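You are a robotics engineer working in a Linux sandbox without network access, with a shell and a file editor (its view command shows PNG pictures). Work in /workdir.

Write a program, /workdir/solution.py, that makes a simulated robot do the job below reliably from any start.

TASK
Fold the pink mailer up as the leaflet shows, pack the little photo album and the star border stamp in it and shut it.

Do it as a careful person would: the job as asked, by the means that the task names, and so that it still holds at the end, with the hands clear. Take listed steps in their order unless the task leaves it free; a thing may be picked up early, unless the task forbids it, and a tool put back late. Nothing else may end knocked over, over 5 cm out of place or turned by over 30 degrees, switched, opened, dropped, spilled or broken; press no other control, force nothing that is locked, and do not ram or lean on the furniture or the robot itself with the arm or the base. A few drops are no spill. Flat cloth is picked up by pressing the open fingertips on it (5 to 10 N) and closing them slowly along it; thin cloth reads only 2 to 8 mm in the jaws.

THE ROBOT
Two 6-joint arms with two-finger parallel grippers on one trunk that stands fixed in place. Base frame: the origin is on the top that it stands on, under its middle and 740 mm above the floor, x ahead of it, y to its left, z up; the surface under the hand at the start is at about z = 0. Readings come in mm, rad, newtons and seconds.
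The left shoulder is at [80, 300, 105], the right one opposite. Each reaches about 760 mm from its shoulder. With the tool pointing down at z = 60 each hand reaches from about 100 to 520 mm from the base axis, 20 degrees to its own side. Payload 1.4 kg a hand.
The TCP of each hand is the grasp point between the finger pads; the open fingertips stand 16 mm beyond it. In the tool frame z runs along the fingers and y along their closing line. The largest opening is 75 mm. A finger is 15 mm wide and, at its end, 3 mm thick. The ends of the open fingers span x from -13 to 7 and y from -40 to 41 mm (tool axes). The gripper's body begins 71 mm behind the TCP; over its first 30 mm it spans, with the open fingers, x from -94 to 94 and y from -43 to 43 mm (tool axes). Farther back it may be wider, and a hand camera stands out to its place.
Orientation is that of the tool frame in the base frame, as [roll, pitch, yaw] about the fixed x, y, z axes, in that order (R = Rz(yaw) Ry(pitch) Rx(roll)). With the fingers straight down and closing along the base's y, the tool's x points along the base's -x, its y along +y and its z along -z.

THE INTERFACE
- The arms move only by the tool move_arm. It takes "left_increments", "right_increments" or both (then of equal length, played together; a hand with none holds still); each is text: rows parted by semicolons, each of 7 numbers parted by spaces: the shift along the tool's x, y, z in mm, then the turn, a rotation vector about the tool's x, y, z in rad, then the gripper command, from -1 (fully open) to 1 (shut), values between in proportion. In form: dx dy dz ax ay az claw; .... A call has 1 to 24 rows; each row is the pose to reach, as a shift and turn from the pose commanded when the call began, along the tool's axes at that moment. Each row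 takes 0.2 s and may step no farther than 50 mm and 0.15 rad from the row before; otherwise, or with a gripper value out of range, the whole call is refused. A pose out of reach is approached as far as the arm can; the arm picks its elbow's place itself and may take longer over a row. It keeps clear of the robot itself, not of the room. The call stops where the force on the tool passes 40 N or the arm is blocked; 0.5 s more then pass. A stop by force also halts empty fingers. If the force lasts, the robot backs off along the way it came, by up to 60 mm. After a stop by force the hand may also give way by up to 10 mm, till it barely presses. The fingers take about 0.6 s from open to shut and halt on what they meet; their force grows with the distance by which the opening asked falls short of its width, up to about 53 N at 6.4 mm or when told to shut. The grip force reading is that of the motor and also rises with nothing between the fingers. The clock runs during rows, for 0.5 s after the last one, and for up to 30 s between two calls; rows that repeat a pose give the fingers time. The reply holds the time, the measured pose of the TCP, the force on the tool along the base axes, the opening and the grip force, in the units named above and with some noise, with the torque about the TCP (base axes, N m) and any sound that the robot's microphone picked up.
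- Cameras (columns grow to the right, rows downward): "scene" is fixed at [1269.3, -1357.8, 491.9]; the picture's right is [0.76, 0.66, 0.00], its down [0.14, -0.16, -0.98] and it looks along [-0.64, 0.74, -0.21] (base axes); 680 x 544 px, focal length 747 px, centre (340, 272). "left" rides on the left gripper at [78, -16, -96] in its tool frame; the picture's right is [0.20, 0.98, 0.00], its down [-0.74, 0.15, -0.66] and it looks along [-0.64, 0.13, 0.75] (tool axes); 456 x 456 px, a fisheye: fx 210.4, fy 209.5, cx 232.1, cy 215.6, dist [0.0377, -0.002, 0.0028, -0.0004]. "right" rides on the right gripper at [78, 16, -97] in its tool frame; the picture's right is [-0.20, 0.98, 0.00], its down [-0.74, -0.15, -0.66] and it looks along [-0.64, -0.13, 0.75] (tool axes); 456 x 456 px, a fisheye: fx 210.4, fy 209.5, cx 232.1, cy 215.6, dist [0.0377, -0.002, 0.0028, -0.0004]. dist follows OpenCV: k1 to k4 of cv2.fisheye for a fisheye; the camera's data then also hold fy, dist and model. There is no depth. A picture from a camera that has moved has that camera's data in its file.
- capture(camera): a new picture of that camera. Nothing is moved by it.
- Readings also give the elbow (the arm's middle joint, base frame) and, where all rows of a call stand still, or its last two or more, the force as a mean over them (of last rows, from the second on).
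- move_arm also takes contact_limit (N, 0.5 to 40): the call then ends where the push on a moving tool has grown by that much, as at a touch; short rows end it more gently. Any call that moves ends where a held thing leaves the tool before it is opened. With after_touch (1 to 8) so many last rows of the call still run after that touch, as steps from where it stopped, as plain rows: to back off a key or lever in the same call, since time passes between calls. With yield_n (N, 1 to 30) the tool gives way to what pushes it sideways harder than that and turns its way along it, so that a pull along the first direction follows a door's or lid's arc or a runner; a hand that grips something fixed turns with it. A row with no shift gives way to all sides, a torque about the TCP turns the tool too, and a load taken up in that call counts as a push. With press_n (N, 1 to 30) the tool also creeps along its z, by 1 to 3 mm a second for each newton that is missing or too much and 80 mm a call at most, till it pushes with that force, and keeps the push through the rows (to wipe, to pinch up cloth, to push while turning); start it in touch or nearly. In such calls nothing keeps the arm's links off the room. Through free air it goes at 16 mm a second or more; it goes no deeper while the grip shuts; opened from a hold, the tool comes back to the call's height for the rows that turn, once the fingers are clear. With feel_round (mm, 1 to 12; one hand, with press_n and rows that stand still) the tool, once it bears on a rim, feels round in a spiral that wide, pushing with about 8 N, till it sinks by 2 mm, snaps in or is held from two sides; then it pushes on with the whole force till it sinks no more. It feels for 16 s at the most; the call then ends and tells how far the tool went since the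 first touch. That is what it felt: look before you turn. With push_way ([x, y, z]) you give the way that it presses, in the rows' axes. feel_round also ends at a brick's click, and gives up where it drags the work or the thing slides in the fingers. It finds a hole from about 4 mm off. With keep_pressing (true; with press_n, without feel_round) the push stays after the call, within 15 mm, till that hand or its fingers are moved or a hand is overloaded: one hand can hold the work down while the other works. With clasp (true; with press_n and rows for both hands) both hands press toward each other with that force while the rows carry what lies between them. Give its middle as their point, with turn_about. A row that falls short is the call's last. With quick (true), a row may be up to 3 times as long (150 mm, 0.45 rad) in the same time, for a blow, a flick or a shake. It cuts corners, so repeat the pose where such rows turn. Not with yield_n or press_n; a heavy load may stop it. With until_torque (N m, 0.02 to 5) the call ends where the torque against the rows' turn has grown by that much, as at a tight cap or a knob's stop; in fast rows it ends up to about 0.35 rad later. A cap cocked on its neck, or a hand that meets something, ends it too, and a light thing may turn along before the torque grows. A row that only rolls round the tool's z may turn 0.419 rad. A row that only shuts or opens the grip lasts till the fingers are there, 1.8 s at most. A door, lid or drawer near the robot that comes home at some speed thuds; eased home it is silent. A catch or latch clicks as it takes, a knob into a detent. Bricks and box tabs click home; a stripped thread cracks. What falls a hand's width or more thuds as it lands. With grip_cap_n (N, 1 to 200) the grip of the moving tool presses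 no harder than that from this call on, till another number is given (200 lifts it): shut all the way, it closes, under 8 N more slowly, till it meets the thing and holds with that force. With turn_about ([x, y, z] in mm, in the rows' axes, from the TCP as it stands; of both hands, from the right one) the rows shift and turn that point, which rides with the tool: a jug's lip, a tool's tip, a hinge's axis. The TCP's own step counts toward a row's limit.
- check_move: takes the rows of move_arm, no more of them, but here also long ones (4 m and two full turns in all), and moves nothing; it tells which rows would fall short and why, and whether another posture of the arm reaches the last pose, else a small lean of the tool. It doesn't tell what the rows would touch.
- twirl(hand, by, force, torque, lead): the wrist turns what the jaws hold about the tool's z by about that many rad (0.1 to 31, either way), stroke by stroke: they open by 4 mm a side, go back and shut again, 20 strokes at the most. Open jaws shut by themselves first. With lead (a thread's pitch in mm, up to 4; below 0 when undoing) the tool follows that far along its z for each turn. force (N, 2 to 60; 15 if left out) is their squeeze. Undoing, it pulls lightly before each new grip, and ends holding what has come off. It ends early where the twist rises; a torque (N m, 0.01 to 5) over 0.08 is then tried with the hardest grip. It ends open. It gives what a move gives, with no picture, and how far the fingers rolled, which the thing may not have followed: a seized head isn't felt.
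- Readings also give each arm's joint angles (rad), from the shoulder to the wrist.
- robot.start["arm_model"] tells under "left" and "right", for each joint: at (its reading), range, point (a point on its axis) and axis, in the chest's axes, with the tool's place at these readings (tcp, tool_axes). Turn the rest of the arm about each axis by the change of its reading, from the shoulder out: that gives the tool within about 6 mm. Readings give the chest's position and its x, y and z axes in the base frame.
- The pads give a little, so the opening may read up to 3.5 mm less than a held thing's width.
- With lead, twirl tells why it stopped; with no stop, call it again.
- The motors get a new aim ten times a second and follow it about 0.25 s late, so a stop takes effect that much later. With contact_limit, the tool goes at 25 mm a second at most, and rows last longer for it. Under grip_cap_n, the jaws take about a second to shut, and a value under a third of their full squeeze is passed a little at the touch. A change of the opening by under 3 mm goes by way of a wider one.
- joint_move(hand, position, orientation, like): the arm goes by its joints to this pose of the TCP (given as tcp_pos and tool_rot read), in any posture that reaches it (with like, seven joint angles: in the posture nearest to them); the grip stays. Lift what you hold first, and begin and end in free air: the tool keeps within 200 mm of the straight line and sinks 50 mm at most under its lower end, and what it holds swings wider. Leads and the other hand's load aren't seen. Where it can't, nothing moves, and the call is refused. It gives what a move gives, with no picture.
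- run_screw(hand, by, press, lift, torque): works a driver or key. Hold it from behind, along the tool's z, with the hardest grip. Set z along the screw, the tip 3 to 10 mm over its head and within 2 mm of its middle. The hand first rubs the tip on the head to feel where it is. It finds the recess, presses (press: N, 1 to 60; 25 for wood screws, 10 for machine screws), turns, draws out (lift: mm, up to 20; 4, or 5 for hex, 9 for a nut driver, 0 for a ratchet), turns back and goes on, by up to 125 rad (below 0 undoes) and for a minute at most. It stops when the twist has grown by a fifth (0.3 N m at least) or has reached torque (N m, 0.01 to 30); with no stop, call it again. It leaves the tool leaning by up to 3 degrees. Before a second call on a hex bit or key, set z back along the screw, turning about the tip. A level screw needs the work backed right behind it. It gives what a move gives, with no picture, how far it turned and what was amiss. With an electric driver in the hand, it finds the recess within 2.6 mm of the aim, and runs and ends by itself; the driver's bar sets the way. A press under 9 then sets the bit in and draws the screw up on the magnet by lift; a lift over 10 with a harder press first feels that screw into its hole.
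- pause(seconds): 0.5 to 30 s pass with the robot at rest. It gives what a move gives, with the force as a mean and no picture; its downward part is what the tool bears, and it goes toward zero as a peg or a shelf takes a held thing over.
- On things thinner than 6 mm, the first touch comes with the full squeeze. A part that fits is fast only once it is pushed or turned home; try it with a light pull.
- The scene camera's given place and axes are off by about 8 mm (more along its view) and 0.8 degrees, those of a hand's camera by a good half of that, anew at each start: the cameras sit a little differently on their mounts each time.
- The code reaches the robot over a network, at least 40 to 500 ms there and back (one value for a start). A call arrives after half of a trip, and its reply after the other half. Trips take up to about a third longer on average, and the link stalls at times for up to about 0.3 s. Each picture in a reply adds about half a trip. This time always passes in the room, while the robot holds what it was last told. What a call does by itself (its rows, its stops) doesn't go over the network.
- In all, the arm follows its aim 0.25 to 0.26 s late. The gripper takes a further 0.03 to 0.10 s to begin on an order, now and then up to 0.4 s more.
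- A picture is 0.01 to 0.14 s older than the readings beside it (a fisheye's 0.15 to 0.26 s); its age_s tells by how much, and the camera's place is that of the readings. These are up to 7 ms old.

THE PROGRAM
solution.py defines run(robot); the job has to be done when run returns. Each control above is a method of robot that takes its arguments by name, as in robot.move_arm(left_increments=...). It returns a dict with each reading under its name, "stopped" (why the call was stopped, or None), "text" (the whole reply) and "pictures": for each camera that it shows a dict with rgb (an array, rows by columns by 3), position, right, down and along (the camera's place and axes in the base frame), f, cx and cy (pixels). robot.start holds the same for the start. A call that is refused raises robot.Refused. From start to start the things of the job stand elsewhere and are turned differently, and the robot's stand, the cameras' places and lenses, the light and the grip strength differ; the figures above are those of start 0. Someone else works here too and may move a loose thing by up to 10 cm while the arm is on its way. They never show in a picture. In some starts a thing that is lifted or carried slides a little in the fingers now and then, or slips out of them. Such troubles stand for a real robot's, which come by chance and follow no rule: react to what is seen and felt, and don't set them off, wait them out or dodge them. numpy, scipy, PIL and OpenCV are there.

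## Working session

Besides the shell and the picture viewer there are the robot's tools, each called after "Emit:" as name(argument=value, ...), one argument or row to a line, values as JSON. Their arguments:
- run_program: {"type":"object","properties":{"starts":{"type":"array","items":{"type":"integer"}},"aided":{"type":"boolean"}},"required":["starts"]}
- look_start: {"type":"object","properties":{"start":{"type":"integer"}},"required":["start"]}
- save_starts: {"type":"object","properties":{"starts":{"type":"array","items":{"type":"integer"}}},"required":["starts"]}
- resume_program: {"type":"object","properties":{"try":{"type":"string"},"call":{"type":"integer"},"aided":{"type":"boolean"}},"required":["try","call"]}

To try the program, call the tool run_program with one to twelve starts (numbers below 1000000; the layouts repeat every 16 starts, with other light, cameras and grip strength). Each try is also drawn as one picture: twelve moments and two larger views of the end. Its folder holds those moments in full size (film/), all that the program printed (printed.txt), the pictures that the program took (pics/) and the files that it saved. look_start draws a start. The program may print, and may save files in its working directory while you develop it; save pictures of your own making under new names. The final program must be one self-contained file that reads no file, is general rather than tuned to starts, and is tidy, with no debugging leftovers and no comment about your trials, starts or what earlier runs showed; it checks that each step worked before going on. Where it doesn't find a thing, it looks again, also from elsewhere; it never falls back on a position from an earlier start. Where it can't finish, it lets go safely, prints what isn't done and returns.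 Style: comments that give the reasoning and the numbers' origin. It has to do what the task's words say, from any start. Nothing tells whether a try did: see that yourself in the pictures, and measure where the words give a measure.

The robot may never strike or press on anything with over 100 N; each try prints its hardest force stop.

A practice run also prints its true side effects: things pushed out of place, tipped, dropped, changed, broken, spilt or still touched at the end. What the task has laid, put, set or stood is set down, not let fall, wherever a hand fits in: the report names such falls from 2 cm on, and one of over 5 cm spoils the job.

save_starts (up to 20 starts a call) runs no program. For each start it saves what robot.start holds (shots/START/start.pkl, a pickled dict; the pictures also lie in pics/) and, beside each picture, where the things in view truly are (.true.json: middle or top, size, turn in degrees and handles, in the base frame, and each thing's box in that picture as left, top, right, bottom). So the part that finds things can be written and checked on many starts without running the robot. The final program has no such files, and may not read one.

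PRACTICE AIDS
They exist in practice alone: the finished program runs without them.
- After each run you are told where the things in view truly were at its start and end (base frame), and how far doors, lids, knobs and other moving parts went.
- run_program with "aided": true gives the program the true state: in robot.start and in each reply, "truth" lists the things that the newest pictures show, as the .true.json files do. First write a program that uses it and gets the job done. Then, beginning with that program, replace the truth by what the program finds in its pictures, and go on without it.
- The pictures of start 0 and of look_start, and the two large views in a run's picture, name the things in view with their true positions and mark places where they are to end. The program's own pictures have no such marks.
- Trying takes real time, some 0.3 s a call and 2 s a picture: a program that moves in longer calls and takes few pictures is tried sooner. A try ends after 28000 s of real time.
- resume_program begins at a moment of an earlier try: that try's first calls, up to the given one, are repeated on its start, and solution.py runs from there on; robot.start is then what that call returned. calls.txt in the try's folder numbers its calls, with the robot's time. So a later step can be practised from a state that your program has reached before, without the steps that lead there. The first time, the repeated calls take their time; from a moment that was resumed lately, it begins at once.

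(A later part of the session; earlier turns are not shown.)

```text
truly, parts that move: pink mailer right inner wall turns from 90 (shut) to 0 (open) degrees: 0 at the start, 0 to 116.2 on the way, 94.6 at the end; pink mailer left inner wall turns from 90 (shut) to 0 (open) degrees: 0 at the start, 0 to 109.1 on the way, 95.8 at the end; pink mailer right front ear turns from 90 (shut) to 0 (open) degrees: -0 at the start, -0 to 149.6 on the way, 89.5 at the end; pink mailer right wall top turns from 90 (shut) to 0 (open) degrees: 0 at the start, -0.4 to 99.1 on the way, 84.7 at the end; pink mailer right outer wall turns from 90 (shut) to 0 (open) degrees: -0 at the start, -0 to 90.4 on the way, 89.6 at the end; pink mailer left wall top turns from 90 (shut) to 0 (open) degrees: 0 at the start, -0.1 to 99.1 on the way, 83.5 at the end; pink mailer left back ear turns from 90 (shut) to 0 (open) degrees: 0 at the start, -39.9 to 149.4 on the way, 89.5 at the end; pink mailer left outer wall turns from 90 (shut) to 0 (open) degrees: -0 at the start, -2.5 to 90.4 on the way, 89.6 at the end
Trouble: the album isn't between the fingers.
The mailer is folded, packed and shut.

start 68: the program ran to its end; ended at 855 s after 449 calls; force stops 0; side effects: none; picture: runs/074_start68/film.png
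truly, at the start (base frame, mm): pink mailer middle [256.0, 240.0, 2.0], turned 93.0 degrees; little photo album middle [266.0, -198.0, 10.0], turned 48.0 degrees; pink mailer inside top [252.0, 240.0, 3.0], turned 93.0 degrees; star border stamp middle [156.0, 486.0, 11.0], turned 178.0 degrees; pink mailer front wall middle [343.0, 245.0, 2.0], turned to 0.0 degrees (shut 90.0, open 0.0); pink mailer right front ear middle [336.0, 355.0, 2.0], turned to -0.0 degrees (shut 90.0, open 0.0); pink mailer right outer wall middle [248.0, 360.0, 2.0], turned to -0.0 degrees (shut 90.0, open 0.0); pink mailer left front ear middle [349.0, 135.0, 2.0], turned to -0.0 degrees (shut 90.0, open 0.0); pink mailer right wall top middle [246.0, 394.0, 2.0], turned to 0.0 degrees (shut 90.0, open 0.0); pink mailer right inner wall middle [244.0, 429.0, 2.0], turned to 0.0 degrees (shut 90.0, open 0.0); pink mailer left outer wall middle [263.0, 120.0, 2.0], turned to -0.0 degrees (shut 90.0, open 0.0); pink mailer back wall middle [168.0, 235.0, 2.0], turned to -0.0 degrees (shut 90.0, open 0.0); pink mailer right back ear middle [163.0, 344.0, 2.0], turned to 0.0 degrees (shut 90.0, open 0.0); pink mailer left wall top middle [265.0, 85.0, 2.0], turned to 0.0 degrees (shut 90.0, open 0.0); pink mailer left inner wall middle [267.0, 51.0, 2.0], turned to 0.0 degrees (shut 90.0, open 0.0); pink mailer left back ear middle [176.0, 125.0, 2.0], turned to 0.0 degrees (shut 90.0, open 0.0)
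truly, at the end (base frame, mm): pink mailer middle [256.0, 0.0, 2.0], turned 72.0 degrees; little photo album middle [254.0, 3.0, 13.0], turned 72.0 degrees; star border stamp middle [257.0, -1.0, 34.0], turned 72.0 degrees; pink mailer right wall top middle [283.0, 81.0, 65.0], turned to 89.1 degrees (shut 90.0, open 0.0); pink mailer right outer wall middle [284.0, 84.0, 33.0], turned to 89.6 degrees (shut 90.0, open 0.0); pink mailer left wall top middle [230.0, -81.0, 65.0], turned to 89.5 degrees (shut 90.0, open 0.0); pink mailer right inner wall middle [282.0, 77.0, 34.0], turned to 90.3 degrees (shut 90.0, open 0.0); pink mailer right lid wing middle [279.0, 72.0, 39.0], turned to 93.4 degrees (shut 90.0, open 0.0); pink mailer left outer wall middle [229.0, -84.0, 33.0], turned to 89.6 degrees (shut 90.0, open 0.0); pink mailer left inner wall middle [231.0, -77.0, 34.0], turned to 89.9 degrees (shut 90.0, open 0.0); pink mailer left lid wing middle [232.0, -71.0, 39.0], turned to 94.5 degrees (shut 90.0, open 0.0); pink mailer lid middle [256.0, 0.0, 62.0], turned to 91.2 degrees (shut 90.0, open 0.0); pink mailer front wall middle [311.0, -18.0, 33.0], turned to 87.3 degrees (shut 90.0, open 0.0); pink mailer tuck flap middle [308.0, -17.0, 32.0], turned to 88.4 degrees (shut 90.0, open 0.0); pink mailer back wall middle [203.0, 18.0, 33.0], turned to 91.2 degrees (shut 90.0, open 0.0)
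truly, parts that move: pink mailer front wall turns from 90 (shut) to 0 (open) degrees: 0 at the start, -5.5 to 108.7 on the way, 87.3 at the end; pink mailer right front ear turns from 90 (shut) to 0 (open) degrees: -0 at the start, -0 to 147 on the way, 89.5 at the end; pink mailer right outer wall turns from 90 (shut) to 0 (open) degrees: -0 at the start, -0.1 to 90.4 on the way, 89.6 at the end; pink mailer left front ear turns from 90 (shut) to 0 (open) degrees: -0 at the start, -0 to 145.3 on the way, 89.5 at the end; pink mailer right wall top turns from 90 (shut) to 0 (open) degrees: 0 at the start, -0.3 to 98.9 on the way, 89.1 at the end; pink mailer right inner wall turns from 90 (shut) to 0 (open) degrees: 0 at the start, 0 to 109.3 on the way, 90.3 at the end; pink mailer left outer wall turns from 90 (shut) to 0 (open) degrees: -0 at the start, -1.7 to 90.4 on the way, 89.6 at the end; pink mailer back wall turns from 90 (shut) to 0 (open) degrees: -0 at the start, -0.1 to 152.6 on the way, 91.2 at the end
The mailer is folded, packed and shut.

start 69: the program ran to its end; ended at 872 s after 444 calls; force stops 0; side effects: none; picture: runs/074_start69/film.png
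truly, at the start (base frame, mm): pink mailer middle [170.0, 29.0, 2.0], turned 101.0 degrees; little photo album middle [253.0, -409.0, 10.0], turned 131.0 degrees; pink mailer inside top [167.0, 28.0, 3.0], turned 101.0 degrees; star border stamp middle [274.0, 353.0, 11.0], turned -29.0 degrees; pink mailer right front ear middle [235.0, 153.0, 2.0], turned to -0.0 degrees (shut 90.0, open 0.0); pink mailer right inner wall middle [135.0, 215.0, 2.0], turned to 0.0 degrees (shut 90.0, open 0.0); pink mailer right wall top middle [141.0, 181.0, 2.0], turned to 0.0 degrees (shut 90.0, open 0.0); pink mailer front wall middle [257.0, 45.0, 2.0], turned to 0.0 degrees (shut 90.0, open 0.0); pink mailer right outer wall middle [148.0, 147.0, 2.0], turned to -0.0 degrees (shut 90.0, open 0.0); pink mailer left inner wall middle [206.0, -157.0, 2.0], turned to 0.0 degrees (shut 90.0, open 0.0); pink mailer left wall top middle [200.0, -123.0, 2.0], turned to 0.0 degrees (shut 90.0, open 0.0); pink mailer right back ear middle [65.0, 121.0, 2.0], turned to 0.0 degrees (shut 90.0, open 0.0); pink mailer left front ear middle [276.0, -63.0, 2.0], turned to -0.0 degrees (shut 90.0, open 0.0); pink mailer left outer wall middle [193.0, -89.0, 2.0], turned to -0.0 degrees (shut 90.0, open 0.0); pink mailer left back ear middle [106.0, -95.0, 2.0], turned to 0.0 degrees (shut 90.0, open 0.0); pink mailer back wall middle [84.0, 12.0, 2.0], turned to -0.0 degrees (shut 90.0, open 0.0)
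truly, at the end (base frame, mm): pink mailer middle [288.0, -5.0, 2.0], turned 74.0 degrees; little photo album middle [288.0, -2.0, 13.0], turned -107.0 degrees; star border stamp middle [289.0, -9.0, 34.0], turned -107.0 degrees; pink mailer right wall top middle [312.0, 77.0, 65.0], turned to 85.3 degrees (shut 90.0, open 0.0); pink mailer left wall top middle [265.0, -87.0, 65.0], turned to 85.7 degrees (shut 90.0, open 0.0); pink mailer right outer wall middle [313.0, 80.0, 33.0], turned to 89.6 degrees (shut 90.0, open 0.0); pink mailer right inner wall middle [311.0, 73.0, 34.0], turned to 94.0 degrees (shut 90.0, open 0.0); pink mailer right lid wing middle [308.0, 68.0, 39.0], turned to 94.1 degrees (shut 90.0, open 0.0); pink mailer left outer wall middle [264.0, -90.0, 33.0], turned to 89.6 degrees (shut 90.0, open 0.0); pink mailer left inner wall middle [266.0, -83.0, 34.0], turned to 93.6 degrees (shut 90.0, open 0.0); pink mailer left lid wing middle [267.0, -76.0, 39.0], turned to 96.1 degrees (shut 90.0, open 0.0); pink mailer front wall middle [344.0, -21.0, 33.0], turned to 87.9 degrees (shut 90.0, open 0.0); pink mailer lid middle [288.0, -5.0, 62.0], turned to 91.2 degrees (shut 90.0, open 0.0); pink mailer tuck flap middle [340.0, -20.0, 32.0], turned to 88.4 degrees (shut 90.0, open 0.0); pink mailer back wall middle [235.0, 11.0, 33.0], turned to 91.2 degrees (shut 90.0, open 0.0)
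truly, parts that move: pink mailer right front ear turns from 90 (shut) to 0 (open) degrees: -0 at the start, -0 to 151.2 on the way, 89.5 at the end; pink mailer right inner wall turns from 90 (shut) to 0 (open) degrees: 0 at the start, 0 to 111.1 on the way, 94 at the end; pink mailer right wall top turns from 90 (shut) to 0 (open) degrees: 0 at the start, -0.3 to 97.2 on the way, 85.3 at the end; pink mailer front wall turns from 90 (shut) to 0 (open) degrees: 0 at the start, -5.5 to 107.7 on the way, 87.9 at the end; pink mailer right outer wall turns from 90 (shut) to 0 (open) degrees: -0 at the start, -0 to 90.4 on the way, 89.6 at the end; pink mailer left inner wall turns from 90 (shut) to 0 (open) degrees: 0 at the start, 0 to 107.7 on the way, 93.6 at the end; pink mailer left wall top turns from 90 (shut) to 0 (open) degrees: 0 at the start, 0 to 99 on the way, 85.7 at the end; pink mailer right back ear turns from 90 (shut) to 0 (open) degrees: 0 at the start, -43.1 to 147.3 on the way, 89.5 at the end
The mailer is folded, packed and shut.

start 70: the program ran to its end; ended at 978 s after 500 calls; force stops 2, the hardest at 40 N; side effects: none; picture: runs/074_start70/film.png
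truly, at the start (base frame, mm): pink mailer middle [246.0, -171.0, 2.0], turned 80.0 degrees; little photo album middle [334.0, -546.0, 10.0], turned -24.0 degrees; pink mailer inside top [242.0, -171.0, 3.0], turned 80.0 degrees; star border stamp middle [223.0, 124.0, 11.0], turned -39.0 degrees; pink mailer left inner wall middle [214.0, -358.0, 2.0], turned to 0.0 degrees (shut 90.0, open 0.0); pink mailer left wall top middle [220.0, -324.0, 2.0], turned to 0.0 degrees (shut 90.0, open 0.0); pink mailer left outer wall middle [226.0, -289.0, 2.0], turned to -0.0 degrees (shut 90.0, open 0.0); pink mailer left back ear middle [142.0, -265.0, 2.0], turned to 0.0 degrees (shut 90.0, open 0.0); pink mailer left front ear middle [313.0, -294.0, 2.0], turned to -0.0 degrees (shut 90.0, open 0.0); pink mailer right inner wall middle [279.0, 15.0, 2.0], turned to 0.0 degrees (shut 90.0, open 0.0); pink mailer left lid wing middle [57.0, -240.0, 2.0], turned to 0.0 degrees (shut 90.0, open 0.0); pink mailer right wall top middle [273.0, -19.0, 2.0], turned to 0.0 degrees (shut 90.0, open 0.0); pink mailer right outer wall middle [267.0, -53.0, 2.0], turned to -0.0 degrees (shut 90.0, open 0.0); pink mailer right front ear middle [350.0, -78.0, 2.0], turned to -0.0 degrees (shut 90.0, open 0.0); pink mailer back wall middle [159.0, -156.0, 2.0], turned to -0.0 degrees (shut 90.0, open 0.0); pink mailer front wall middle [332.0, -186.0, 2.0], turned to 0.0 degrees (shut 90.0, open 0.0)
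truly, at the end (base frame, mm): pink mailer middle [265.0, 6.0, 2.0], turned 75.0 degrees; little photo album middle [260.0, 10.0, 13.0], turned 74.0 degrees; star border stamp middle [262.0, 9.0, 34.0], turned -105.0 degrees; pink mailer right wall top middle [287.0, 88.0, 65.0], turned to 90.1 degrees (shut 90.0, open 0.0); pink mailer right outer wall middle [288.0, 91.0, 33.0], turned to 89.6 degrees (shut 90.0, open 0.0); pink mailer left wall top middle [242.0, -76.0, 65.0], turned to 87.6 degrees (shut 90.0, open 0.0); pink mailer right inner wall middle [286.0, 84.0, 34.0], turned to 89.3 degrees (shut 90.0, open 0.0); pink mailer right lid wing middle [284.0, 79.0, 39.0], turned to 93.8 degrees (shut 90.0, open 0.0); pink mailer left outer wall middle [241.0, -80.0, 33.0], turned to 89.6 degrees (shut 90.0, open 0.0); pink mailer left inner wall middle [243.0, -73.0, 34.0], turned to 91.7 degrees (shut 90.0, open 0.0); pink mailer left lid wing middle [244.0, -66.0, 39.0], turned to 94.8 degrees (shut 90.0, open 0.0); pink mailer lid middle [264.0, 6.0, 62.0], turned to 91.2 degrees (shut 90.0, open 0.0); pink mailer front wall middle [320.0, -10.0, 33.0], turned to 87.7 degrees (shut 90.0, open 0.0); pink mailer tuck flap middle [317.0, -9.0, 32.0], turned to 88.4 degrees (shut 90.0, open 0.0); pink mailer back wall middle [211.0, 21.0, 33.0], turned to 91.2 degrees (shut 90.0, open 0.0)
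truly, parts that move: pink mailer left inner wall turns from 90 (shut) to 0 (open) degrees: 0 at the start, 0 to 111.6 on the way, 91.7 at the end; pink mailer left wall top turns from 90 (shut) to 0 (open) degrees: 0 at the start, -0.1 to 99.1 on the way, 87.6 at the end; pink mailer left outer wall turns from 90 (shut) to 0 (open) degrees: -0 at the start, -1.5 to 90.4 on the way, 89.6 at the end; pink mailer left back ear turns from 90 (shut) to 0 (open) degrees: 0 at the start, -37.1 to 146.9 on the way, 89.5 at the end; pink mailer left front ear turns from 90 (shut) to 0 (open) degrees: -0 at the start, -0 to 147 on the way, 89.5 at the end; pink mailer right inner wall turns from 90 (shut) to 0 (open) degrees: 0 at the start, -0.1 to 108.9 on the way, 89.3 at the end; pink mailer left lid wing turns from 90 (shut) to 0 (open) degrees: 0 at the start, 0 to 159.7 on the way, 94.8 at the end; pink mailer right wall top turns from 90 (shut) to 0 (open) degrees: 0 at the start, -0.3 to 97.8 on the way, 90.1 at the end
Trouble: a move was stopped in row 5 (left hand): the force on the tool passed its limit at 40 N (the readings are from after the stop).
Trouble: a move was stopped in row 5 (left hand): the force on the tool passed its limit at 40 N (the readings are from after the stop).
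The mailer is folded, packed and shut.

start 71: the program ran to its end; ended at 956 s after 509 calls; force stops 0; side effects: none; picture: runs/074_start71/film.png
truly, at the start (base frame, mm): pink mailer middle [187.0, 49.0, 2.0], turned 111.0 degrees; little photo album middle [185.0, -390.0, 10.0], turned -99.0 degrees; pink mailer inside top [183.0, 47.0, 3.0], turned 111.0 degrees; star border stamp middle [189.0, 399.0, 11.0], turned -89.0 degrees; pink mailer right inner wall middle [118.0, 225.0, 2.0], turned to 0.0 degrees (shut 90.0, open 0.0); pink mailer left inner wall middle [256.0, -127.0, 2.0], turned to 0.0 degrees (shut 90.0, open 0.0); pink mailer right front ear middle [227.0, 183.0, 2.0], turned to -0.0 degrees (shut 90.0, open 0.0); pink mailer right wall top middle [130.0, 193.0, 2.0], turned to 0.0 degrees (shut 90.0, open 0.0); pink mailer left wall top middle [243.0, -95.0, 2.0], turned to 0.0 degrees (shut 90.0, open 0.0); pink mailer right outer wall middle [143.0, 161.0, 2.0], turned to -0.0 degrees (shut 90.0, open 0.0); pink mailer left outer wall middle [231.0, -63.0, 2.0], turned to -0.0 degrees (shut 90.0, open 0.0); pink mailer left back ear middle [146.0, -85.0, 2.0], turned to 0.0 degrees (shut 90.0, open 0.0); pink mailer left lid wing middle [61.0, -108.0, 2.0], turned to 0.0 degrees (shut 90.0, open 0.0); pink mailer right back ear middle [66.0, 120.0, 2.0], turned to 0.0 degrees (shut 90.0, open 0.0); pink mailer left front ear middle [308.0, -22.0, 2.0], turned to -0.0 degrees (shut 90.0, open 0.0); pink mailer front wall middle [268.0, 81.0, 2.0], turned to 0.0 degrees (shut 90.0, open 0.0)
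truly, at the end (base frame, mm): pink mailer middle [271.0, 2.0, 2.0], turned 74.0 degrees; little photo album middle [271.0, 7.0, 13.0], turned 74.0 degrees; star border stamp middle [272.0, -1.0, 34.0], turned 74.0 degrees; pink mailer right wall top middle [295.0, 84.0, 65.0], turned to 89.2 degrees (shut 90.0, open 0.0); pink mailer left wall top middle [248.0, -80.0, 65.0], turned to 85.9 degrees (shut 90.0, open 0.0); pink mailer left front ear middle [279.0, -89.0, 33.0], turned to 89.5 degrees (shut 90.0, open 0.0); pink mailer right outer wall middle [296.0, 87.0, 33.0], turned to 89.6 degrees (shut 90.0, open 0.0); pink mailer right inner wall middle [294.0, 80.0, 34.0], turned to 90.1 degrees (shut 90.0, open 0.0); pink mailer right lid wing middle [292.0, 75.0, 39.0], turned to 93.7 degrees (shut 90.0, open 0.0); pink mailer left outer wall middle [247.0, -83.0, 33.0], turned to 89.6 degrees (shut 90.0, open 0.0); pink mailer left inner wall middle [249.0, -76.0, 34.0], turned to 93.4 degrees (shut 90.0, open 0.0); pink mailer left lid wing middle [250.0, -70.0, 39.0], turned to 95.0 degrees (shut 90.0, open 0.0); pink mailer lid middle [271.0, 2.0, 62.0], turned to 91.2 degrees (shut 90.0, open 0.0); pink mailer front wall middle [327.0, -14.0, 33.0], turned to 87.3 degrees (shut 90.0, open 0.0); pink mailer tuck flap middle [323.0, -13.0, 32.0], turned to 88.4 degrees (shut 90.0, open 0.0); pink mailer back wall middle [218.0, 18.0, 33.0], turned to 91.2 degrees (shut 90.0, open 0.0)
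truly, parts that move: pink mailer right inner wall turns from 90 (shut) to 0 (open) degrees: 0 at the start, 0 to 111.9 on the way, 90.1 at the end; pink mailer left inner wall turns from 90 (shut) to 0 (open) degrees: 0 at the start, 0 to 108.1 on the way, 93.4 at the end; pink mailer right front ear turns from 90 (shut) to 0 (open) degrees: -0 at the start, -0 to 148.5 on the way, 89.5 at the end; pink mailer right wall top turns from 90 (shut) to 0 (open) degrees: 0 at the start, -0.3 to 94.8 on the way, 89.2 at the end; pink mailer left wall top turns from 90 (shut) to 0 (open) degrees: 0 at the start, 0 to 99 on the way, 85.9 at the end; pink mailer right outer wall turns from 90 (shut) to 0 (open) degrees: -0 at the start, -0 to 90.4 on the way, 89.6 at the end; pink mailer left outer wall turns from 90 (shut) to 0 (open) degrees: -0 at the start, -1.4 to 90.4 on the way, 89.6 at the end; pink mailer left back ear turns from 90 (shut) to 0 (open) degrees: 0 at the start, -37.6 to 149.1 on the way, 89.5 at the end
Trouble: the album isn't between the fingers.
Trouble: the stamp isn't between the fingers.
The mailer is folded, packed and shut.

start 72: the program ran to its end; ended at 979 s after 490 calls; force stops 0; side effects: none; picture: runs/074_start72/film.png
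truly, at the start (base frame, mm): pink mailer middle [295.0, -117.0, 2.0], turned 69.0 degrees; little photo album middle [102.0, -598.0, 10.0], turned -101.0 degrees; pink mailer inside top [291.0, -115.0, 3.0], turned 69.0 degrees; star border stamp middle [251.0, 150.0, 11.0], turned -120.0 degrees; pink mailer left front ear middle [336.0, -251.0, 2.0], turned to -0.0 degrees (shut 90.0, open 0.0); pink mailer front wall middle [377.0, -149.0, 2.0], turned to 0.0 degrees (shut 90.0, open 0.0); pink mailer left outer wall middle [251.0, -228.0, 2.0], turned to -0.0 degrees (shut 90.0, open 0.0); pink mailer left wall top middle [238.0, -261.0, 2.0], turned to 0.0 degrees (shut 90.0, open 0.0); pink mailer left inner wall middle [226.0, -293.0, 2.0], turned to 0.0 degrees (shut 90.0, open 0.0); pink mailer right inner wall middle [364.0, 59.0, 2.0], turned to 0.0 degrees (shut 90.0, open 0.0); pink mailer left back ear middle [174.0, -187.0, 2.0], turned to 0.0 degrees (shut 90.0, open 0.0); pink mailer right front ear middle [416.0, -46.0, 2.0], turned to -0.0 degrees (shut 90.0, open 0.0); pink mailer right wall top middle [352.0, 27.0, 2.0], turned to 0.0 degrees (shut 90.0, open 0.0); pink mailer back wall middle [213.0, -85.0, 2.0], turned to -0.0 degrees (shut 90.0, open 0.0); pink mailer right outer wall middle [339.0, -5.0, 2.0], turned to -0.0 degrees (shut 90.0, open 0.0); pink mailer right back ear middle [255.0, 17.0, 2.0], turned to 0.0 degrees (shut 90.0, open 0.0)
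truly, at the end (base frame, mm): pink mailer middle [278.0, 2.0, 2.0], turned 74.0 degrees; little photo album middle [278.0, 1.0, 13.0], turned 74.0 degrees; star border stamp middle [278.0, -1.0, 34.0], turned -106.0 degrees; pink mailer right wall top middle [301.0, 84.0, 65.0], turned to 88.6 degrees (shut 90.0, open 0.0); pink mailer left wall top middle [255.0, -80.0, 65.0], turned to 86.7 degrees (shut 90.0, open 0.0); pink mailer left front ear middle [286.0, -89.0, 33.0], turned to 89.5 degrees (shut 90.0, open 0.0); pink mailer right outer wall middle [302.0, 87.0, 33.0], turned to 89.6 degrees (shut 90.0, open 0.0); pink mailer right inner wall middle [300.0, 80.0, 34.0], turned to 90.8 degrees (shut 90.0, open 0.0); pink mailer left outer wall middle [254.0, -84.0, 33.0], turned to 89.6 degrees (shut 90.0, open 0.0); pink mailer right lid wing middle [298.0, 74.0, 39.0], turned to 94.3 degrees (shut 90.0, open 0.0); pink mailer left inner wall middle [256.0, -77.0, 34.0], turned to 92.7 degrees (shut 90.0, open 0.0); pink mailer left lid wing middle [257.0, -70.0, 39.0], turned to 94.3 degrees (shut 90.0, open 0.0); pink mailer front wall middle [334.0, -14.0, 33.0], turned to 87.2 degrees (shut 90.0, open 0.0); pink mailer tuck flap middle [330.0, -13.0, 32.0], turned to 88.4 degrees (shut 90.0, open 0.0); pink mailer lid middle [278.0, 2.0, 62.0], turned to 91.2 degrees (shut 90.0, open 0.0); pink mailer back wall middle [224.0, 17.0, 33.0], turned to 91.2 degrees (shut 90.0, open 0.0)
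truly, parts that move: pink mailer left front ear turns from 90 (shut) to 0 (open) degrees: -0 at the start, -0 to 151.8 on the way, 89.5 at the end; pink mailer front wall turns from 90 (shut) to 0 (open) degrees: 0 at the start, -4.4 to 107.2 on the way, 87.2 at the end; pink mailer left outer wall turns from 90 (shut) to 0 (open) degrees: -0 at the start, -1.3 to 90.4 on the way, 89.6 at the end; pink mailer left wall top turns from 90 (shut) to 0 (open) degrees: 0 at the start, -0.1 to 99.2 on the way, 86.7 at the end; pink mailer left inner wall turns from 90 (shut) to 0 (open) degrees: 0 at the start, 0 to 111.3 on the way, 92.7 at the end; pink mailer right inner wall turns from 90 (shut) to 0 (open) degrees: 0 at the start, -0.1 to 107.9 on the way, 90.8 at the end; pink mailer left back ear turns from 90 (shut) to 0 (open) degrees: 0 at the start, -36.5 to 148.6 on the way, 89.5 at the end; pink mailer right front ear turns from 90 (shut) to 0 (open) degrees: -0 at the start, -0 to 145.5 on the way, 89.5 at the end
The mailer is folded, packed and shut.

start 74: the program ran to its end; ended at 1025 s after 456 calls; force stops 0; side effects: none; picture: runs/074_start74/film.png
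truly, at the start (base frame, mm): pink mailer middle [304.0, -202.0, 2.0], turned 99.0 degrees; little photo album middle [218.0, -629.0, 10.0], turned -162.0 degrees; pink mailer inside top [300.0, -203.0, 3.0], turned 99.0 degrees; star border stamp middle [324.0, 240.0, 11.0], turned 154.0 degrees; pink mailer left front ear middle [406.0, -298.0, 2.0], turned to -0.0 degrees (shut 90.0, open 0.0); pink mailer left outer wall middle [322.0, -321.0, 2.0], turned to -0.0 degrees (shut 90.0, open 0.0); pink mailer left wall top middle [327.0, -355.0, 2.0], turned to 0.0 degrees (shut 90.0, open 0.0); pink mailer front wall middle [390.0, -189.0, 2.0], turned to 0.0 degrees (shut 90.0, open 0.0); pink mailer left inner wall middle [332.0, -389.0, 2.0], turned to 0.0 degrees (shut 90.0, open 0.0); pink mailer left back ear middle [234.0, -324.0, 2.0], turned to 0.0 degrees (shut 90.0, open 0.0); pink mailer back wall middle [217.0, -215.0, 2.0], turned to -0.0 degrees (shut 90.0, open 0.0); pink mailer right front ear middle [373.0, -80.0, 2.0], turned to -0.0 degrees (shut 90.0, open 0.0); pink mailer right outer wall middle [286.0, -83.0, 2.0], turned to -0.0 degrees (shut 90.0, open 0.0); pink mailer left lid wing middle [146.0, -327.0, 2.0], turned to 0.0 degrees (shut 90.0, open 0.0); pink mailer right back ear middle [202.0, -106.0, 2.0], turned to 0.0 degrees (shut 90.0, open 0.0); pink mailer right wall top middle [281.0, -49.0, 2.0], turned to 0.0 degrees (shut 90.0, open 0.0)
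truly, at the end (base frame, mm): pink mailer middle [261.0, 5.0, 2.0], turned 74.0 degrees; little photo album middle [257.0, 7.0, 13.0], turned -106.0 degrees; star border stamp middle [262.0, 3.0, 34.0], turned 74.0 degrees; pink mailer right wall top middle [284.0, 87.0, 65.0], turned to 88.9 degrees (shut 90.0, open 0.0); pink mailer right outer wall middle [285.0, 90.0, 33.0], turned to 89.6 degrees (shut 90.0, open 0.0); pink mailer left wall top middle [237.0, -76.0, 65.0], turned to 87.4 degrees (shut 90.0, open 0.0); pink mailer right inner wall middle [283.0, 84.0, 34.0], turned to 90.4 degrees (shut 90.0, open 0.0); pink mailer right lid wing middle [281.0, 79.0, 39.0], turned to 92.8 degrees (shut 90.0, open 0.0); pink mailer left outer wall middle [236.0, -80.0, 33.0], turned to 89.6 degrees (shut 90.0, open 0.0); pink mailer left inner wall middle [238.0, -73.0, 34.0], turned to 91.9 degrees (shut 90.0, open 0.0); pink mailer left lid wing middle [239.0, -66.0, 39.0], turned to 95.1 degrees (shut 90.0, open 0.0); pink mailer lid middle [260.0, 5.0, 62.0], turned to 91.2 degrees (shut 90.0, open 0.0); pink mailer front wall middle [316.0, -11.0, 33.0], turned to 87.2 degrees (shut 90.0, open 0.0); pink mailer tuck flap middle [312.0, -10.0, 32.0], turned to 88.4 degrees (shut 90.0, open 0.0); pink mailer back wall middle [207.0, 21.0, 33.0], turned to 91.2 degrees (shut 90.0, open 0.0)
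truly, parts that move: pink mailer left front ear turns from 90 (shut) to 0 (open) degrees: -0 at the start, -0 to 147.6 on the way, 89.5 at the end; pink mailer left outer wall turns from 90 (shut) to 0 (open) degrees: -0 at the start, -1.4 to 90.4 on the way, 89.6 at the end; pink mailer left wall top turns from 90 (shut) to 0 (open) degrees: 0 at the start, -0.1 to 99.3 on the way, 87.4 at the end; pink mailer front wall turns from 90 (shut) to 0 (open) degrees: 0 at the start, -4.7 to 108.4 on the way, 87.2 at the end; pink mailer left inner wall turns from 90 (shut) to 0 (open) degrees: 0 at the start, 0 to 110.4 on the way, 91.9 at the end; pink mailer left back ear turns from 90 (shut) to 0 (open) degrees: 0 at the start, -42.3 to 147.9 on the way, 89.5 at the end; pink mailer back wall turns from 90 (shut) to 0 (open) degrees: -0 at the start, -0 to 151.6 on the way, 91.2 at the end; pink mailer right front ear turns from 90 (shut) to 0 (open) degrees: -0 at the start, -0 to 153.1 on the way, 89.5 at the end
The mailer is folded, packed and shut.

start 75: the program ran to its end; ended at 916 s after 452 calls; force stops 0; side effects: none; picture: runs/074_start75/film.png
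truly, at the start (base frame, mm): pink mailer middle [224.0, -24.0, 2.0], turned 68.0 degrees; little photo album middle [201.0, -413.0, 10.0], turned 134.0 degrees; pink mailer inside top [220.0, -22.0, 3.0], turned 68.0 degrees; star border stamp middle [283.0, 299.0, 11.0], turned 151.0 degrees; pink mailer right inner wall middle [295.0, 151.0, 2.0], turned to 0.0 degrees (shut 90.0, open 0.0); pink mailer right wall top middle [282.0, 120.0, 2.0], turned to 0.0 degrees (shut 90.0, open 0.0); pink mailer right outer wall middle [269.0, 87.0, 2.0], turned to -0.0 degrees (shut 90.0, open 0.0); pink mailer right front ear middle [345.0, 45.0, 2.0], turned to -0.0 degrees (shut 90.0, open 0.0); pink mailer right back ear middle [185.0, 111.0, 2.0], turned to 0.0 degrees (shut 90.0, open 0.0); pink mailer left inner wall middle [152.0, -199.0, 2.0], turned to 0.0 degrees (shut 90.0, open 0.0); pink mailer left wall top middle [165.0, -167.0, 2.0], turned to 0.0 degrees (shut 90.0, open 0.0); pink mailer left front ear middle [262.0, -158.0, 2.0], turned to -0.0 degrees (shut 90.0, open 0.0); pink mailer right lid wing middle [100.0, 135.0, 2.0], turned to 0.0 degrees (shut 90.0, open 0.0); pink mailer left outer wall middle [178.0, -135.0, 2.0], turned to -0.0 degrees (shut 90.0, open 0.0); pink mailer front wall middle [305.0, -57.0, 2.0], turned to 0.0 degrees (shut 90.0, open 0.0); pink mailer back wall middle [142.0, 10.0, 2.0], turned to -0.0 degrees (shut 90.0, open 0.0)
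truly, at the end (base frame, mm): pink mailer middle [278.0, 3.0, 2.0], turned 73.0 degrees; little photo album middle [277.0, 2.0, 13.0], turned -107.0 degrees; star border stamp middle [279.0, 1.0, 34.0], turned 73.0 degrees; pink mailer right wall top middle [302.0, 84.0, 65.0], turned to 84.8 degrees (shut 90.0, open 0.0); pink mailer left wall top middle [254.0, -79.0, 65.0], turned to 89.4 degrees (shut 90.0, open 0.0); pink mailer right outer wall middle [303.0, 87.0, 33.0], turned to 89.6 degrees (shut 90.0, open 0.0); pink mailer right inner wall middle [301.0, 81.0, 34.0], turned to 94.5 degrees (shut 90.0, open 0.0); pink mailer left outer wall middle [253.0, -82.0, 33.0], turned to 89.6 degrees (shut 90.0, open 0.0); pink mailer right lid wing middle [299.0, 76.0, 39.0], turned to 91.1 degrees (shut 90.0, open 0.0); pink mailer left inner wall middle [255.0, -75.0, 34.0], turned to 90.0 degrees (shut 90.0, open 0.0); pink mailer left lid wing middle [255.0, -70.0, 39.0], turned to 93.0 degrees (shut 90.0, open 0.0); pink mailer front wall middle [334.0, -14.0, 33.0], turned to 86.3 degrees (shut 90.0, open 0.0); pink mailer tuck flap middle [330.0, -13.0, 32.0], turned to 88.3 degrees (shut 90.0, open 0.0); pink mailer lid middle [278.0, 3.0, 62.0], turned to 91.2 degrees (shut 90.0, open 0.0); pink mailer back wall middle [224.0, 18.0, 33.0], turned to 91.2 degrees (shut 90.0, open 0.0)
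truly, parts that move: pink mailer right inner wall turns from 90 (shut) to 0 (open) degrees: 0 at the start, 0 to 111.5 on the way, 94.5 at the end; pink mailer right wall top turns from 90 (shut) to 0 (open) degrees: 0 at the start, -0.3 to 98.7 on the way, 84.8 at the end; pink mailer right outer wall turns from 90 (shut) to 0 (open) degrees: -0 at the start, -0 to 90.4 on the way, 89.6 at the end; pink mailer right front ear turns from 90 (shut) to 0 (open) degrees: -0 at the start, -0 to 147.9 on the way, 89.5 at the end; pink mailer right back ear turns from 90 (shut) to 0 (open) degrees: 0 at the start, -29.6 to 148.9 on the way, 89.5 at the end; pink mailer left inner wall turns from 90 (shut) to 0 (open) degrees: 0 at the start, 0 to 108.6 on the way, 90 at the end; pink mailer left wall top turns from 90 (shut) to 0 (open) degrees: 0 at the start, -0.1 to 99.2 on the way, 89.4 at the end; pink mailer left front ear turns from 90 (shut) to 0 (open) degrees: -0 at the start, -0 to 148.1 on the way, 89.5 at the end
The mailer is folded, packed and shut.
```

```bash
cd /workdir; ls runs/074_start70 runs/074_start70/film; grep -n -i "stop" runs/074_start70/calls.txt | cut -c1-260 | head; head -c 600 runs/074_start70/calls.txt; cat src/j_walls.py src/h_ready.py
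```

```text
runs/074_start70:
calls.txt
film
film.png
pics
printed.txt
solution.py

runs/074_start70/film:
00_0s.png
01_40s.png
02_82s.png
03_119s.png
04_167s.png
05_235s.png
06_295s.png
07_422s.png
08_588s.png
09_737s.png
10_864s.png
11_978s.png
1 2.0 s move_arm
2 2.9 s joint_move
3 6.9 s move_arm
4 7.8 s joint_move
5 7.9 s capture
6 8.2 s capture
7 12.6 s move_arm
8 16.0 s move_arm
9 16.2 s capture
10 18.5 s move_arm
11 18.6 s capture
12 22.6 s move_arm
13 22.7 s capture
14 25.5 s move_arm
15 25.6 s capture
16 28.4 s move_arm
17 28.5 s capture
18 34.2 s move_arm
19 35.7 s move_arm
20 37.3 s move_arm
21 37.5 s capture
22 39.8 s move_arm
23 40.0 s capture
24 43.9 s move_arm
25 44.0 s capture
26 46.8 s move_arm
27 46.9 s capture
28 49.7 s move_arm
29 49.8 s capture
30 55.5 s move_arm
31 56.9 s move_arm
32 62.7 s move_arm
33 63.8 s move_

# ---------------------------------------------------------------- front and back walls

# A crease that is held at an angle for 8 s keeps about 0.62 of what that angle is above 7 degrees.
# So a wall or an ear that is to stay at a right angle is folded to about 145 degrees first.
CREASING_TIME = 8
WALL = 62.0
FRONT_CREASE, BACK_CREASE = vec(56.5, 0, CARD / 2), vec(-56.5, 0, CARD / 2)


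def lift_front(job):
    """Lift the front wall's edge off the table: one finger pins the base, the other pad rolls the edge up."""
    # The hand leans back along the blank's x; the arm toward which that points does it more easily.
    hand = job.nearer_hand(-job.where[2])
    hand.other.wait()

    def pose(lean, z, opening):
        # With the rear finger at x = 49, the front one of the open hand stands 5 mm beyond the wall's edge.
        point = 49 - 5 * sin(lean), 40, z - 8 * sin(lean) ** 2
        return hand.at(point, along(0, -lean), opening, rear_pad(WIDE))

    def adjusted(z):
        # The hand is to press with 22 N, and each mm that it aims too low gives 2.5 N.
        return z - (22 - max(hand.reading("contact_force")[2], 5)) / 2.5

    # The edge may slip off the pad, but the crease keeps some of each lift for the next one.
    for _ in range(12):
        if job.look(hand, {"front": (0, 100)}, outlooks=(((45, 55, 90), along(10)), *OUTLOOKS))["front"] > 45:
            return
        # The lean of 2.5 degrees makes up for the card under the rear finger.
        hand.move(pose(-2.5, 70, WIDE), pose(-2.5, 9, WIDE), step=25)
        hand.move(pose(-2.5, -2, WIDE), step=6)
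        low = adjusted(-2)
        hand.move(pose(-2.5, low, WIDE), pose(-2.5, low, WIDE), pose(-2.5, low, 50), rest=1, grip_cap_n=14)
        for leans in (10, 20), (30, 40), (50, 58):
            hand.move(*[pose(lean, low, 45) for lean in leans], swing=0.1)
            low = max(low, adjusted(low) - 1)
        if hand.gap() > 48 or job.angles["front"] > 20:
            job.dwell(CREASING_TIME)
        hand.move(pose(58, 11, WIDE), pose(46, 34, WIDE), pose(20, 80, WIDE), grip_cap_n=200)
    raise Failed("the front wall doesn't come off the table")


def pinch_front(job, hand):
    """Shut the fingers on the front wall, which stands it upright; gives the hand's tilt."""
    # Beside a finished side wall the fingers have to keep above that wall.
    y, z, tilt = (42, 40, 42) if hand.side in job.locked else (58, 17, 32)
    first = min(90, job.look(hand, {"front": (20, 100)})["front"])

    def pose(angle, slack=0, above=0):
        # The rear finger holds the wall's foot, and the lean lets the wall's edge slide up the other pad.
        foot = z * cos(angle) / sin(angle)
        opening = min(WIDE, 4 + WALL * cos(angle) - foot + slack)
        point = 54.5 + foot - slack / 2, y + above / 3, z + above
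        return hand.at(point, along(tilt, (90 - angle) / 4), opening, rear_pad(opening))

    hand.move(pose(first, 24, 65), pose(first, 24), step=20)
    hand.move(*map(pose, np.linspace(first, 90, 10)), rest=2, grip_cap_n=25)
    hand.move((*pose(90)[:2], 0), rest=1, grip_cap_n=200)
    hand.check_pinch("the front wall")
    job.angles["front"] = 89
    job.where = job.where + rz(job.where[2]) @ (hand.local()[0][0] - FRONT_CREASE[0], 0, 0)
    return tilt


def release_front(hand):
    point, axes = hand.local()
    # The wall may spring outward.
    hand.move(hand.at(point, axes), hand.at(point + (16, 0, 2), axes, 64), hand.at(point + (16, 22, 70), axes, 64))
    hand.hold = None


def start_back(job):
    """The back wall has no free edge, so it is held down and the base is swung over it by the front wall."""
    # This swings the elbow far out, and the table may stand against a wall on its left.
    hand, other = job.right, job.left
    other.wait()
    pinch_front(job, hand)
    # The flap has to be out from under the foot of the robot's mast, or it can't rise.
    hand.carry(HOME + (85, 20 * hand.side, -3 * hand.side))
    job.look(other, {})
    point, axes = hand.local()

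    def toe(point, push=None):
        return other.at(point, along(18, -30), 0, TOE, push)

    def swung(angle, inward=0, onward=0):
        # The hand leans much less than the base; the front wall's crease gives the rest.
        lean = ry(np.interp(angle, (0, 90, 145), (0, -12, -48)))
        crease = BACK_CREASE + ry(-angle) @ (FRONT_CREASE - BACK_CREASE)
        return hand.at(crease + lean @ (point - FRONT_CREASE), lean @ axes, push=ry(-angle) @ (-inward, 0, onward))

    other.move(toe((-88, 72, 70)), toe((-80, 72, 8)), step=30)
    other.move(toe((-80, 72, 1)), toe((-80, 72, 2), (3, 0, -14)), step=5)
    hand.move(*[swung(angle, 0, 2) for angle in range(0, 61, 10)], swung(70, 2, 2.5), swung(80, 4, 3), swung(95, 6, 3),
              step=15)
    hand.check_pinch("the front wall")
    # From here on the base itself presses the crease to the table.
    other.move(toe((-84, 72, 8)), toe((-110, 95, 30)), other.at((-110, 150, 60), along(18, -10)),
               other.at((-90, 220, 155), along(15)))
    other.wait()
    hand.move(*[swung(angle, 5, 3) for angle in range(100, 131, 10)], swung(138, 3, 5), step=15)
    job.dwell(CREASING_TIME)
    hand.move(*map(swung, range(130, -1, -10)), step=20)
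    hand.check_pinch("the front wall")
    hand.carry(HOME + (42, 0, 0))
    # The swing has unfolded the front crease, so that is creased anew.
    hand.move(hand.at(FRONT_CREASE + ry(-20) @ (point - FRONT_CREASE), ry(-20) @ axes), rest=12)
    hand.move(hand.at(point, axes))
    release_front(hand)
    if job.look(hand, {"front": (20, 100), "back": (0, 100)})["back"] < 40:
        raise Failed("the back wall hasn't come up")


def behind_wing(hand, back, y=112):
    """The finger behind the lid's wing, with the back wall at this angle."""
    # Near the lid the tilt keeps the gripper off it; farther out, less tilt keeps the camera off the shoulder.
    tilt = np.interp(y, (112, 150), (45, 38))
    return hand.at(BACK_CREASE + ry(back - 90) @ (-6, y, 120), along(tilt, 0.4 * (back - 90)))


def nudge_back(job, hand, angle):
    """Push the back wall up by the lid. Up to the angle that it was creased for, it stays where it is put."""
    below = job.angles["back"] - 11
    hand.move(hand.at((0, 185, 135), along(40)), behind_wing(hand, below, 150), behind_wing(hand, below),
              behind_wing(hand, (below + angle) / 2), behind_wing(hand, angle), behind_wing(hand, 68), step=30)


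def crease_back(job):
    """Fold the back wall far over the base while the other hand holds a side down."""
    hand, other = job.right, job.left
    walls = {"front": (20, 100), "back": (30, 110), ("back ear", 1): (-30, 10), ("back ear", -1): (-30, 10)}
    hand.wait()
    job.look(other, walls)
    other.move(other.at((-10, 195, 75), along(32), 70))
    other.bear_on((-10, 188, CARD), along(32), 70, 16)
    job.look(hand, walls)

    def pose(angle, force=0):
        inward = vec(sin(angle), 0, cos(angle))
        # The finger slides down the wall as it pushes, so that its friction presses the mailer to the table.
        radius = np.interp(angle, (75, 130), (60, 46))
        point = BACK_CREASE + (-radius * cos(angle), 50, radius * sin(angle)) - 3.5 * inward
        return hand.at(point, along(27, np.interp(angle, (75, 110), (-48, -25))), 0, TOE, force * inward)

    nudge_back(job, hand, 100)
    hand.move(pose(60), *[pose(angle, 2) for angle in range(75, 136, 12)], step=15)
    # The ears meet the side panels at 135 degrees, so the last ten take more force.
    hand.move(pose(150, 6), pose(155, 10), pose(157, 14), step=6)
    job.dwell(1.5 * CREASING_TIME)
    hand.move(*map(pose, range(135, 59, -15)), behind_wing(hand, 60), behind_wing(hand, 70, 150), step=20)
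    hand.wait()
    other.withdraw(70)
    other.wait()
    # Any lower, and its ears would stand in the way of the inner walls.
    if job.look(hand, walls)["back"] < 81:
        raise Failed("the back wall doesn't stay up")


# ---------------------------------------------------------------- getting ready

# The postures of the work to come, in which each hand measures its errors against the flat blank.
# The first five are high enough for an arm that isn't calibrated yet.
SIGHTINGS = [((10, 150, 130), along(20)), ((70, 40, 70), along(0, -15)), ((70, 60, 150), across(10, -10)),
             ((20, 110, 100), across(45)), ((60, 160, 80), rz(45) @ across(0, 10)),
             ((0, 85, 45), across(0, 20)), ((-50, 110, 30), across(45)), ((-65, 60, 35), along(20, -30)),
             ((55, 58, 30), along(32)), ((20, 120, 45), along(42)), ((-25, 65, 125), along(42, -4)),
             ((-30, 20, 185), along(30)), ((0, 10, 60), along())]


def find_blank(job):
    """Look down with both hands, and from other places if less than a third of the blank shows."""
    for y in (230, 150, 300):
        for hand in job.hands:
            hand.travel(*hand.at((300, y, 170), rz((y - 300) / 4) @ across(0, -10), where=BASE))
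        where, score = search_blank([hand.picture() for hand in job.hands])
        if score > 0.3:
            return where
    raise Failed("the flat mailer isn't to be seen")


def measure_arms(job, sightings, touch):
    """Calibrate both arms on the flat blank, from poses round the working place."""
    shots, touches = [], []
    for hand in job.hands:
        hand.other.wait()
        views = []
        for sighting in sightings:
            hand.travel(*hand.at(*sighting, where=HOME))
            views.append(hand.picture())
        if touch:
            # Tilted, the finger touches with its toe, and that fixes the camera's distance from it.
            hand.move(hand.at((10, 30, 13), along(10), part=TOE), step=20)
            hand.feel_down(30)
            touches.append(hand.picture())
            hand.move(hand.at((10, 40, 50), along(10)))
        fits = [(view, fit_camera(view, job.where) or fit_camera(view, search_blank([view])[0]))
                for view in views + touches[-1:]]
        fits = [(view, fit) for view, fit in fits if fit]
        if len(fits) < 0.6 * len(views):
            raise Failed("the blank's outline doesn't show")
        shots += fits
    hand.wait()
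    job.where, misses = calibrate(job.hands, shots, touches, job.where)
    if np.percentile(misses, 80) > 6:
        raise Failed("the pictures of the blank don't agree")


def survey(job):
    """Find the blank, and calibrate the arms well enough to pick things up."""
    job.where = find_blank(job)
    job.middle = job.where[1]
    measure_arms(job, SIGHTINGS[:5], touch=False)


def slide_blank(job):
    """Slide the flat blank between the arms under a fingertip, which grips it better than the table does."""
    hand = job.nearer_hand(job.where[1])
    hand.other.wait()
    for _ in range(7):
        job.look(hand, {}, 60)
        # It stays 30 mm short of the working place, so that its front wall is on the table.
        off = HOME[:2] - (30, 0) - job.where[:2]
        if (abs(off) < 22).all():
            return
        hand.move(hand.at((-10, 0, 16), along()), step=25)
        point = vec(-10, 0, hand.feel_down(35) - 4)
        # The finger creeps on the card, so it goes a little farther than the blank has to.
        hand.move(hand.at(point, along(), where=job.where + vec(*off / 0.85, 0)), step=15)
        job.where = job.where + vec(*off, 0)
        hand.withdraw(0)
    raise Failed("the blank doesn't slide")


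def settle(job):
    """Bring the blank to the working place, and calibrate the arms in the postures of the work."""
    slide_blank(job)
    measure_arms(job, SIGHTINGS, touch=True)
```

View /workdir/runs/074_start70/film.png

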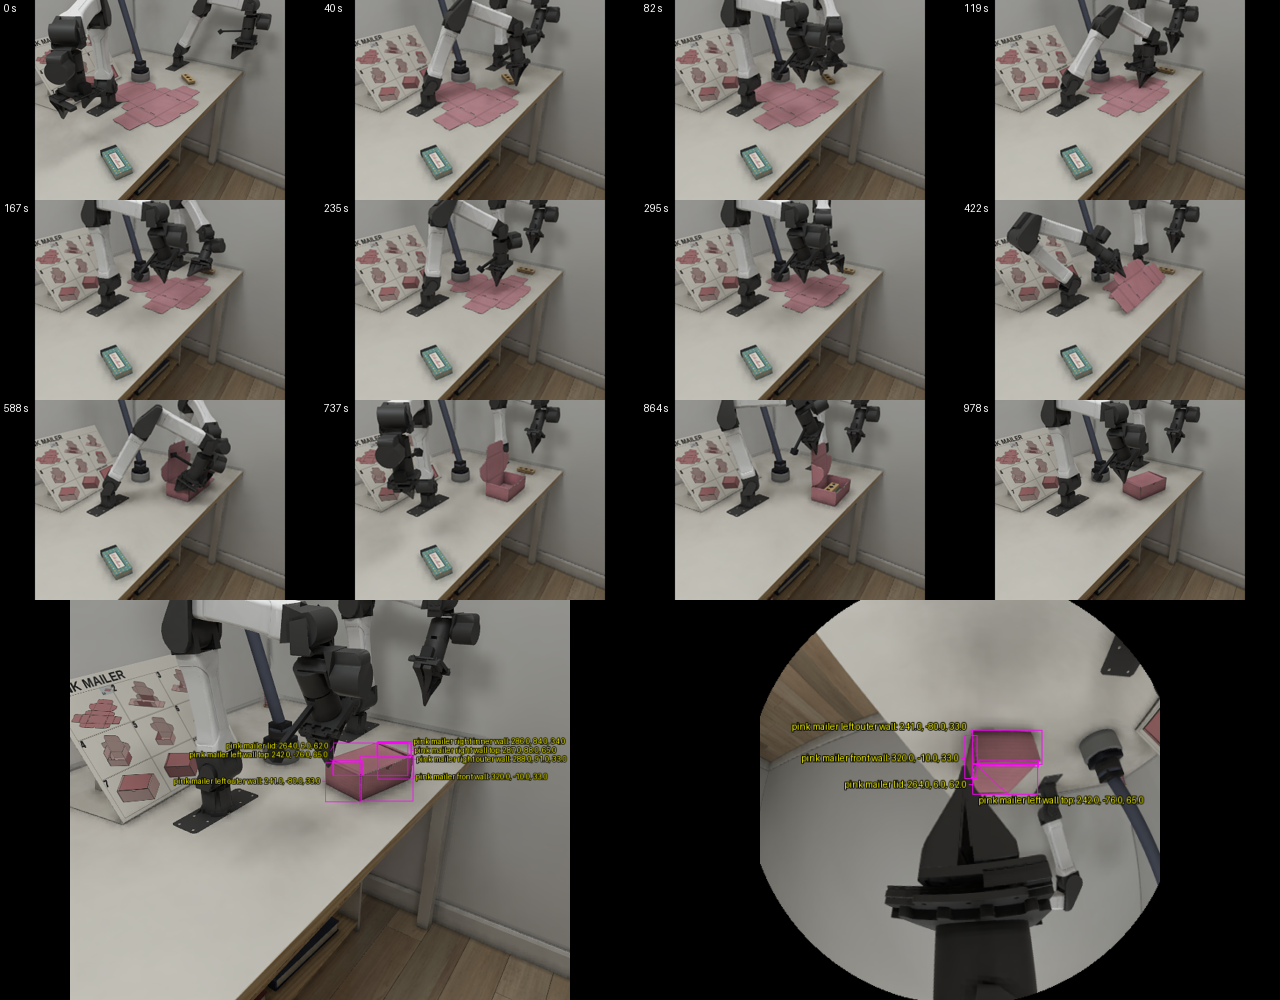

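```bash
cd /workdir && grep -n joint_move runs/074_start70/calls.txt | tr '\n' ';'; echo; grep pause runs/074_start70/calls.txt | head -8 | tr '\n' ';'
python3 - <<'EOF'
import cv2,glob,numpy as np
ims=[]
for s in (65,66,67,68,69,70,71,72,74,75):
    f=sorted(glob.glob(f'runs/074_start{s}/film/11_*.png'))[0]
    im=cv2.imread(f);b,g,r=[im[...,k].astype(float) for k in range(3)]
    m=((r-1.7*g+0.7*b)>0.2*(r+g+b)/3+3).astype(np.uint8)
    n,l,st,c=cv2.connectedComponentsWithStats(m);k=1+st[1:,4].argmax();x,y=c[k].astype(int)
    im=cv2.copyMakeBorder(im,90,90,90,90,0)[y:y+160,x+10:x+170];im=cv2.resize(im,(300,300),interpolation=cv2.INTER_CUBIC);cv2.putText(im,str(s),(5,20),0,.7,(0,255,255),2);ims.append(im)
cv2.imwrite('/tmp/ends.png',np.vstack([np.hstack(ims[:5]),np.hstack(ims[5:])]))
EOF
```

```text
2:2 2.9 s joint_move;4:4 7.8 s joint_move;194:194 298.5 s joint_move;195:195 299.4 s joint_move;204:204 320.0 s joint_move;205:205 320.9 s joint_move;228:228 378.3 s joint_move;232:232 383.9 s joint_move;493:493 969.0 s joint_move;495:495 971.3 s joint_move;
214 347.3 s pause;225 373.1 s pause;246 421.8 s pause;270 475.6 s pause;289 521.7 s pause;293 540.8 s pause;338 643.4 s pause;342 662.4 s pause;
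```

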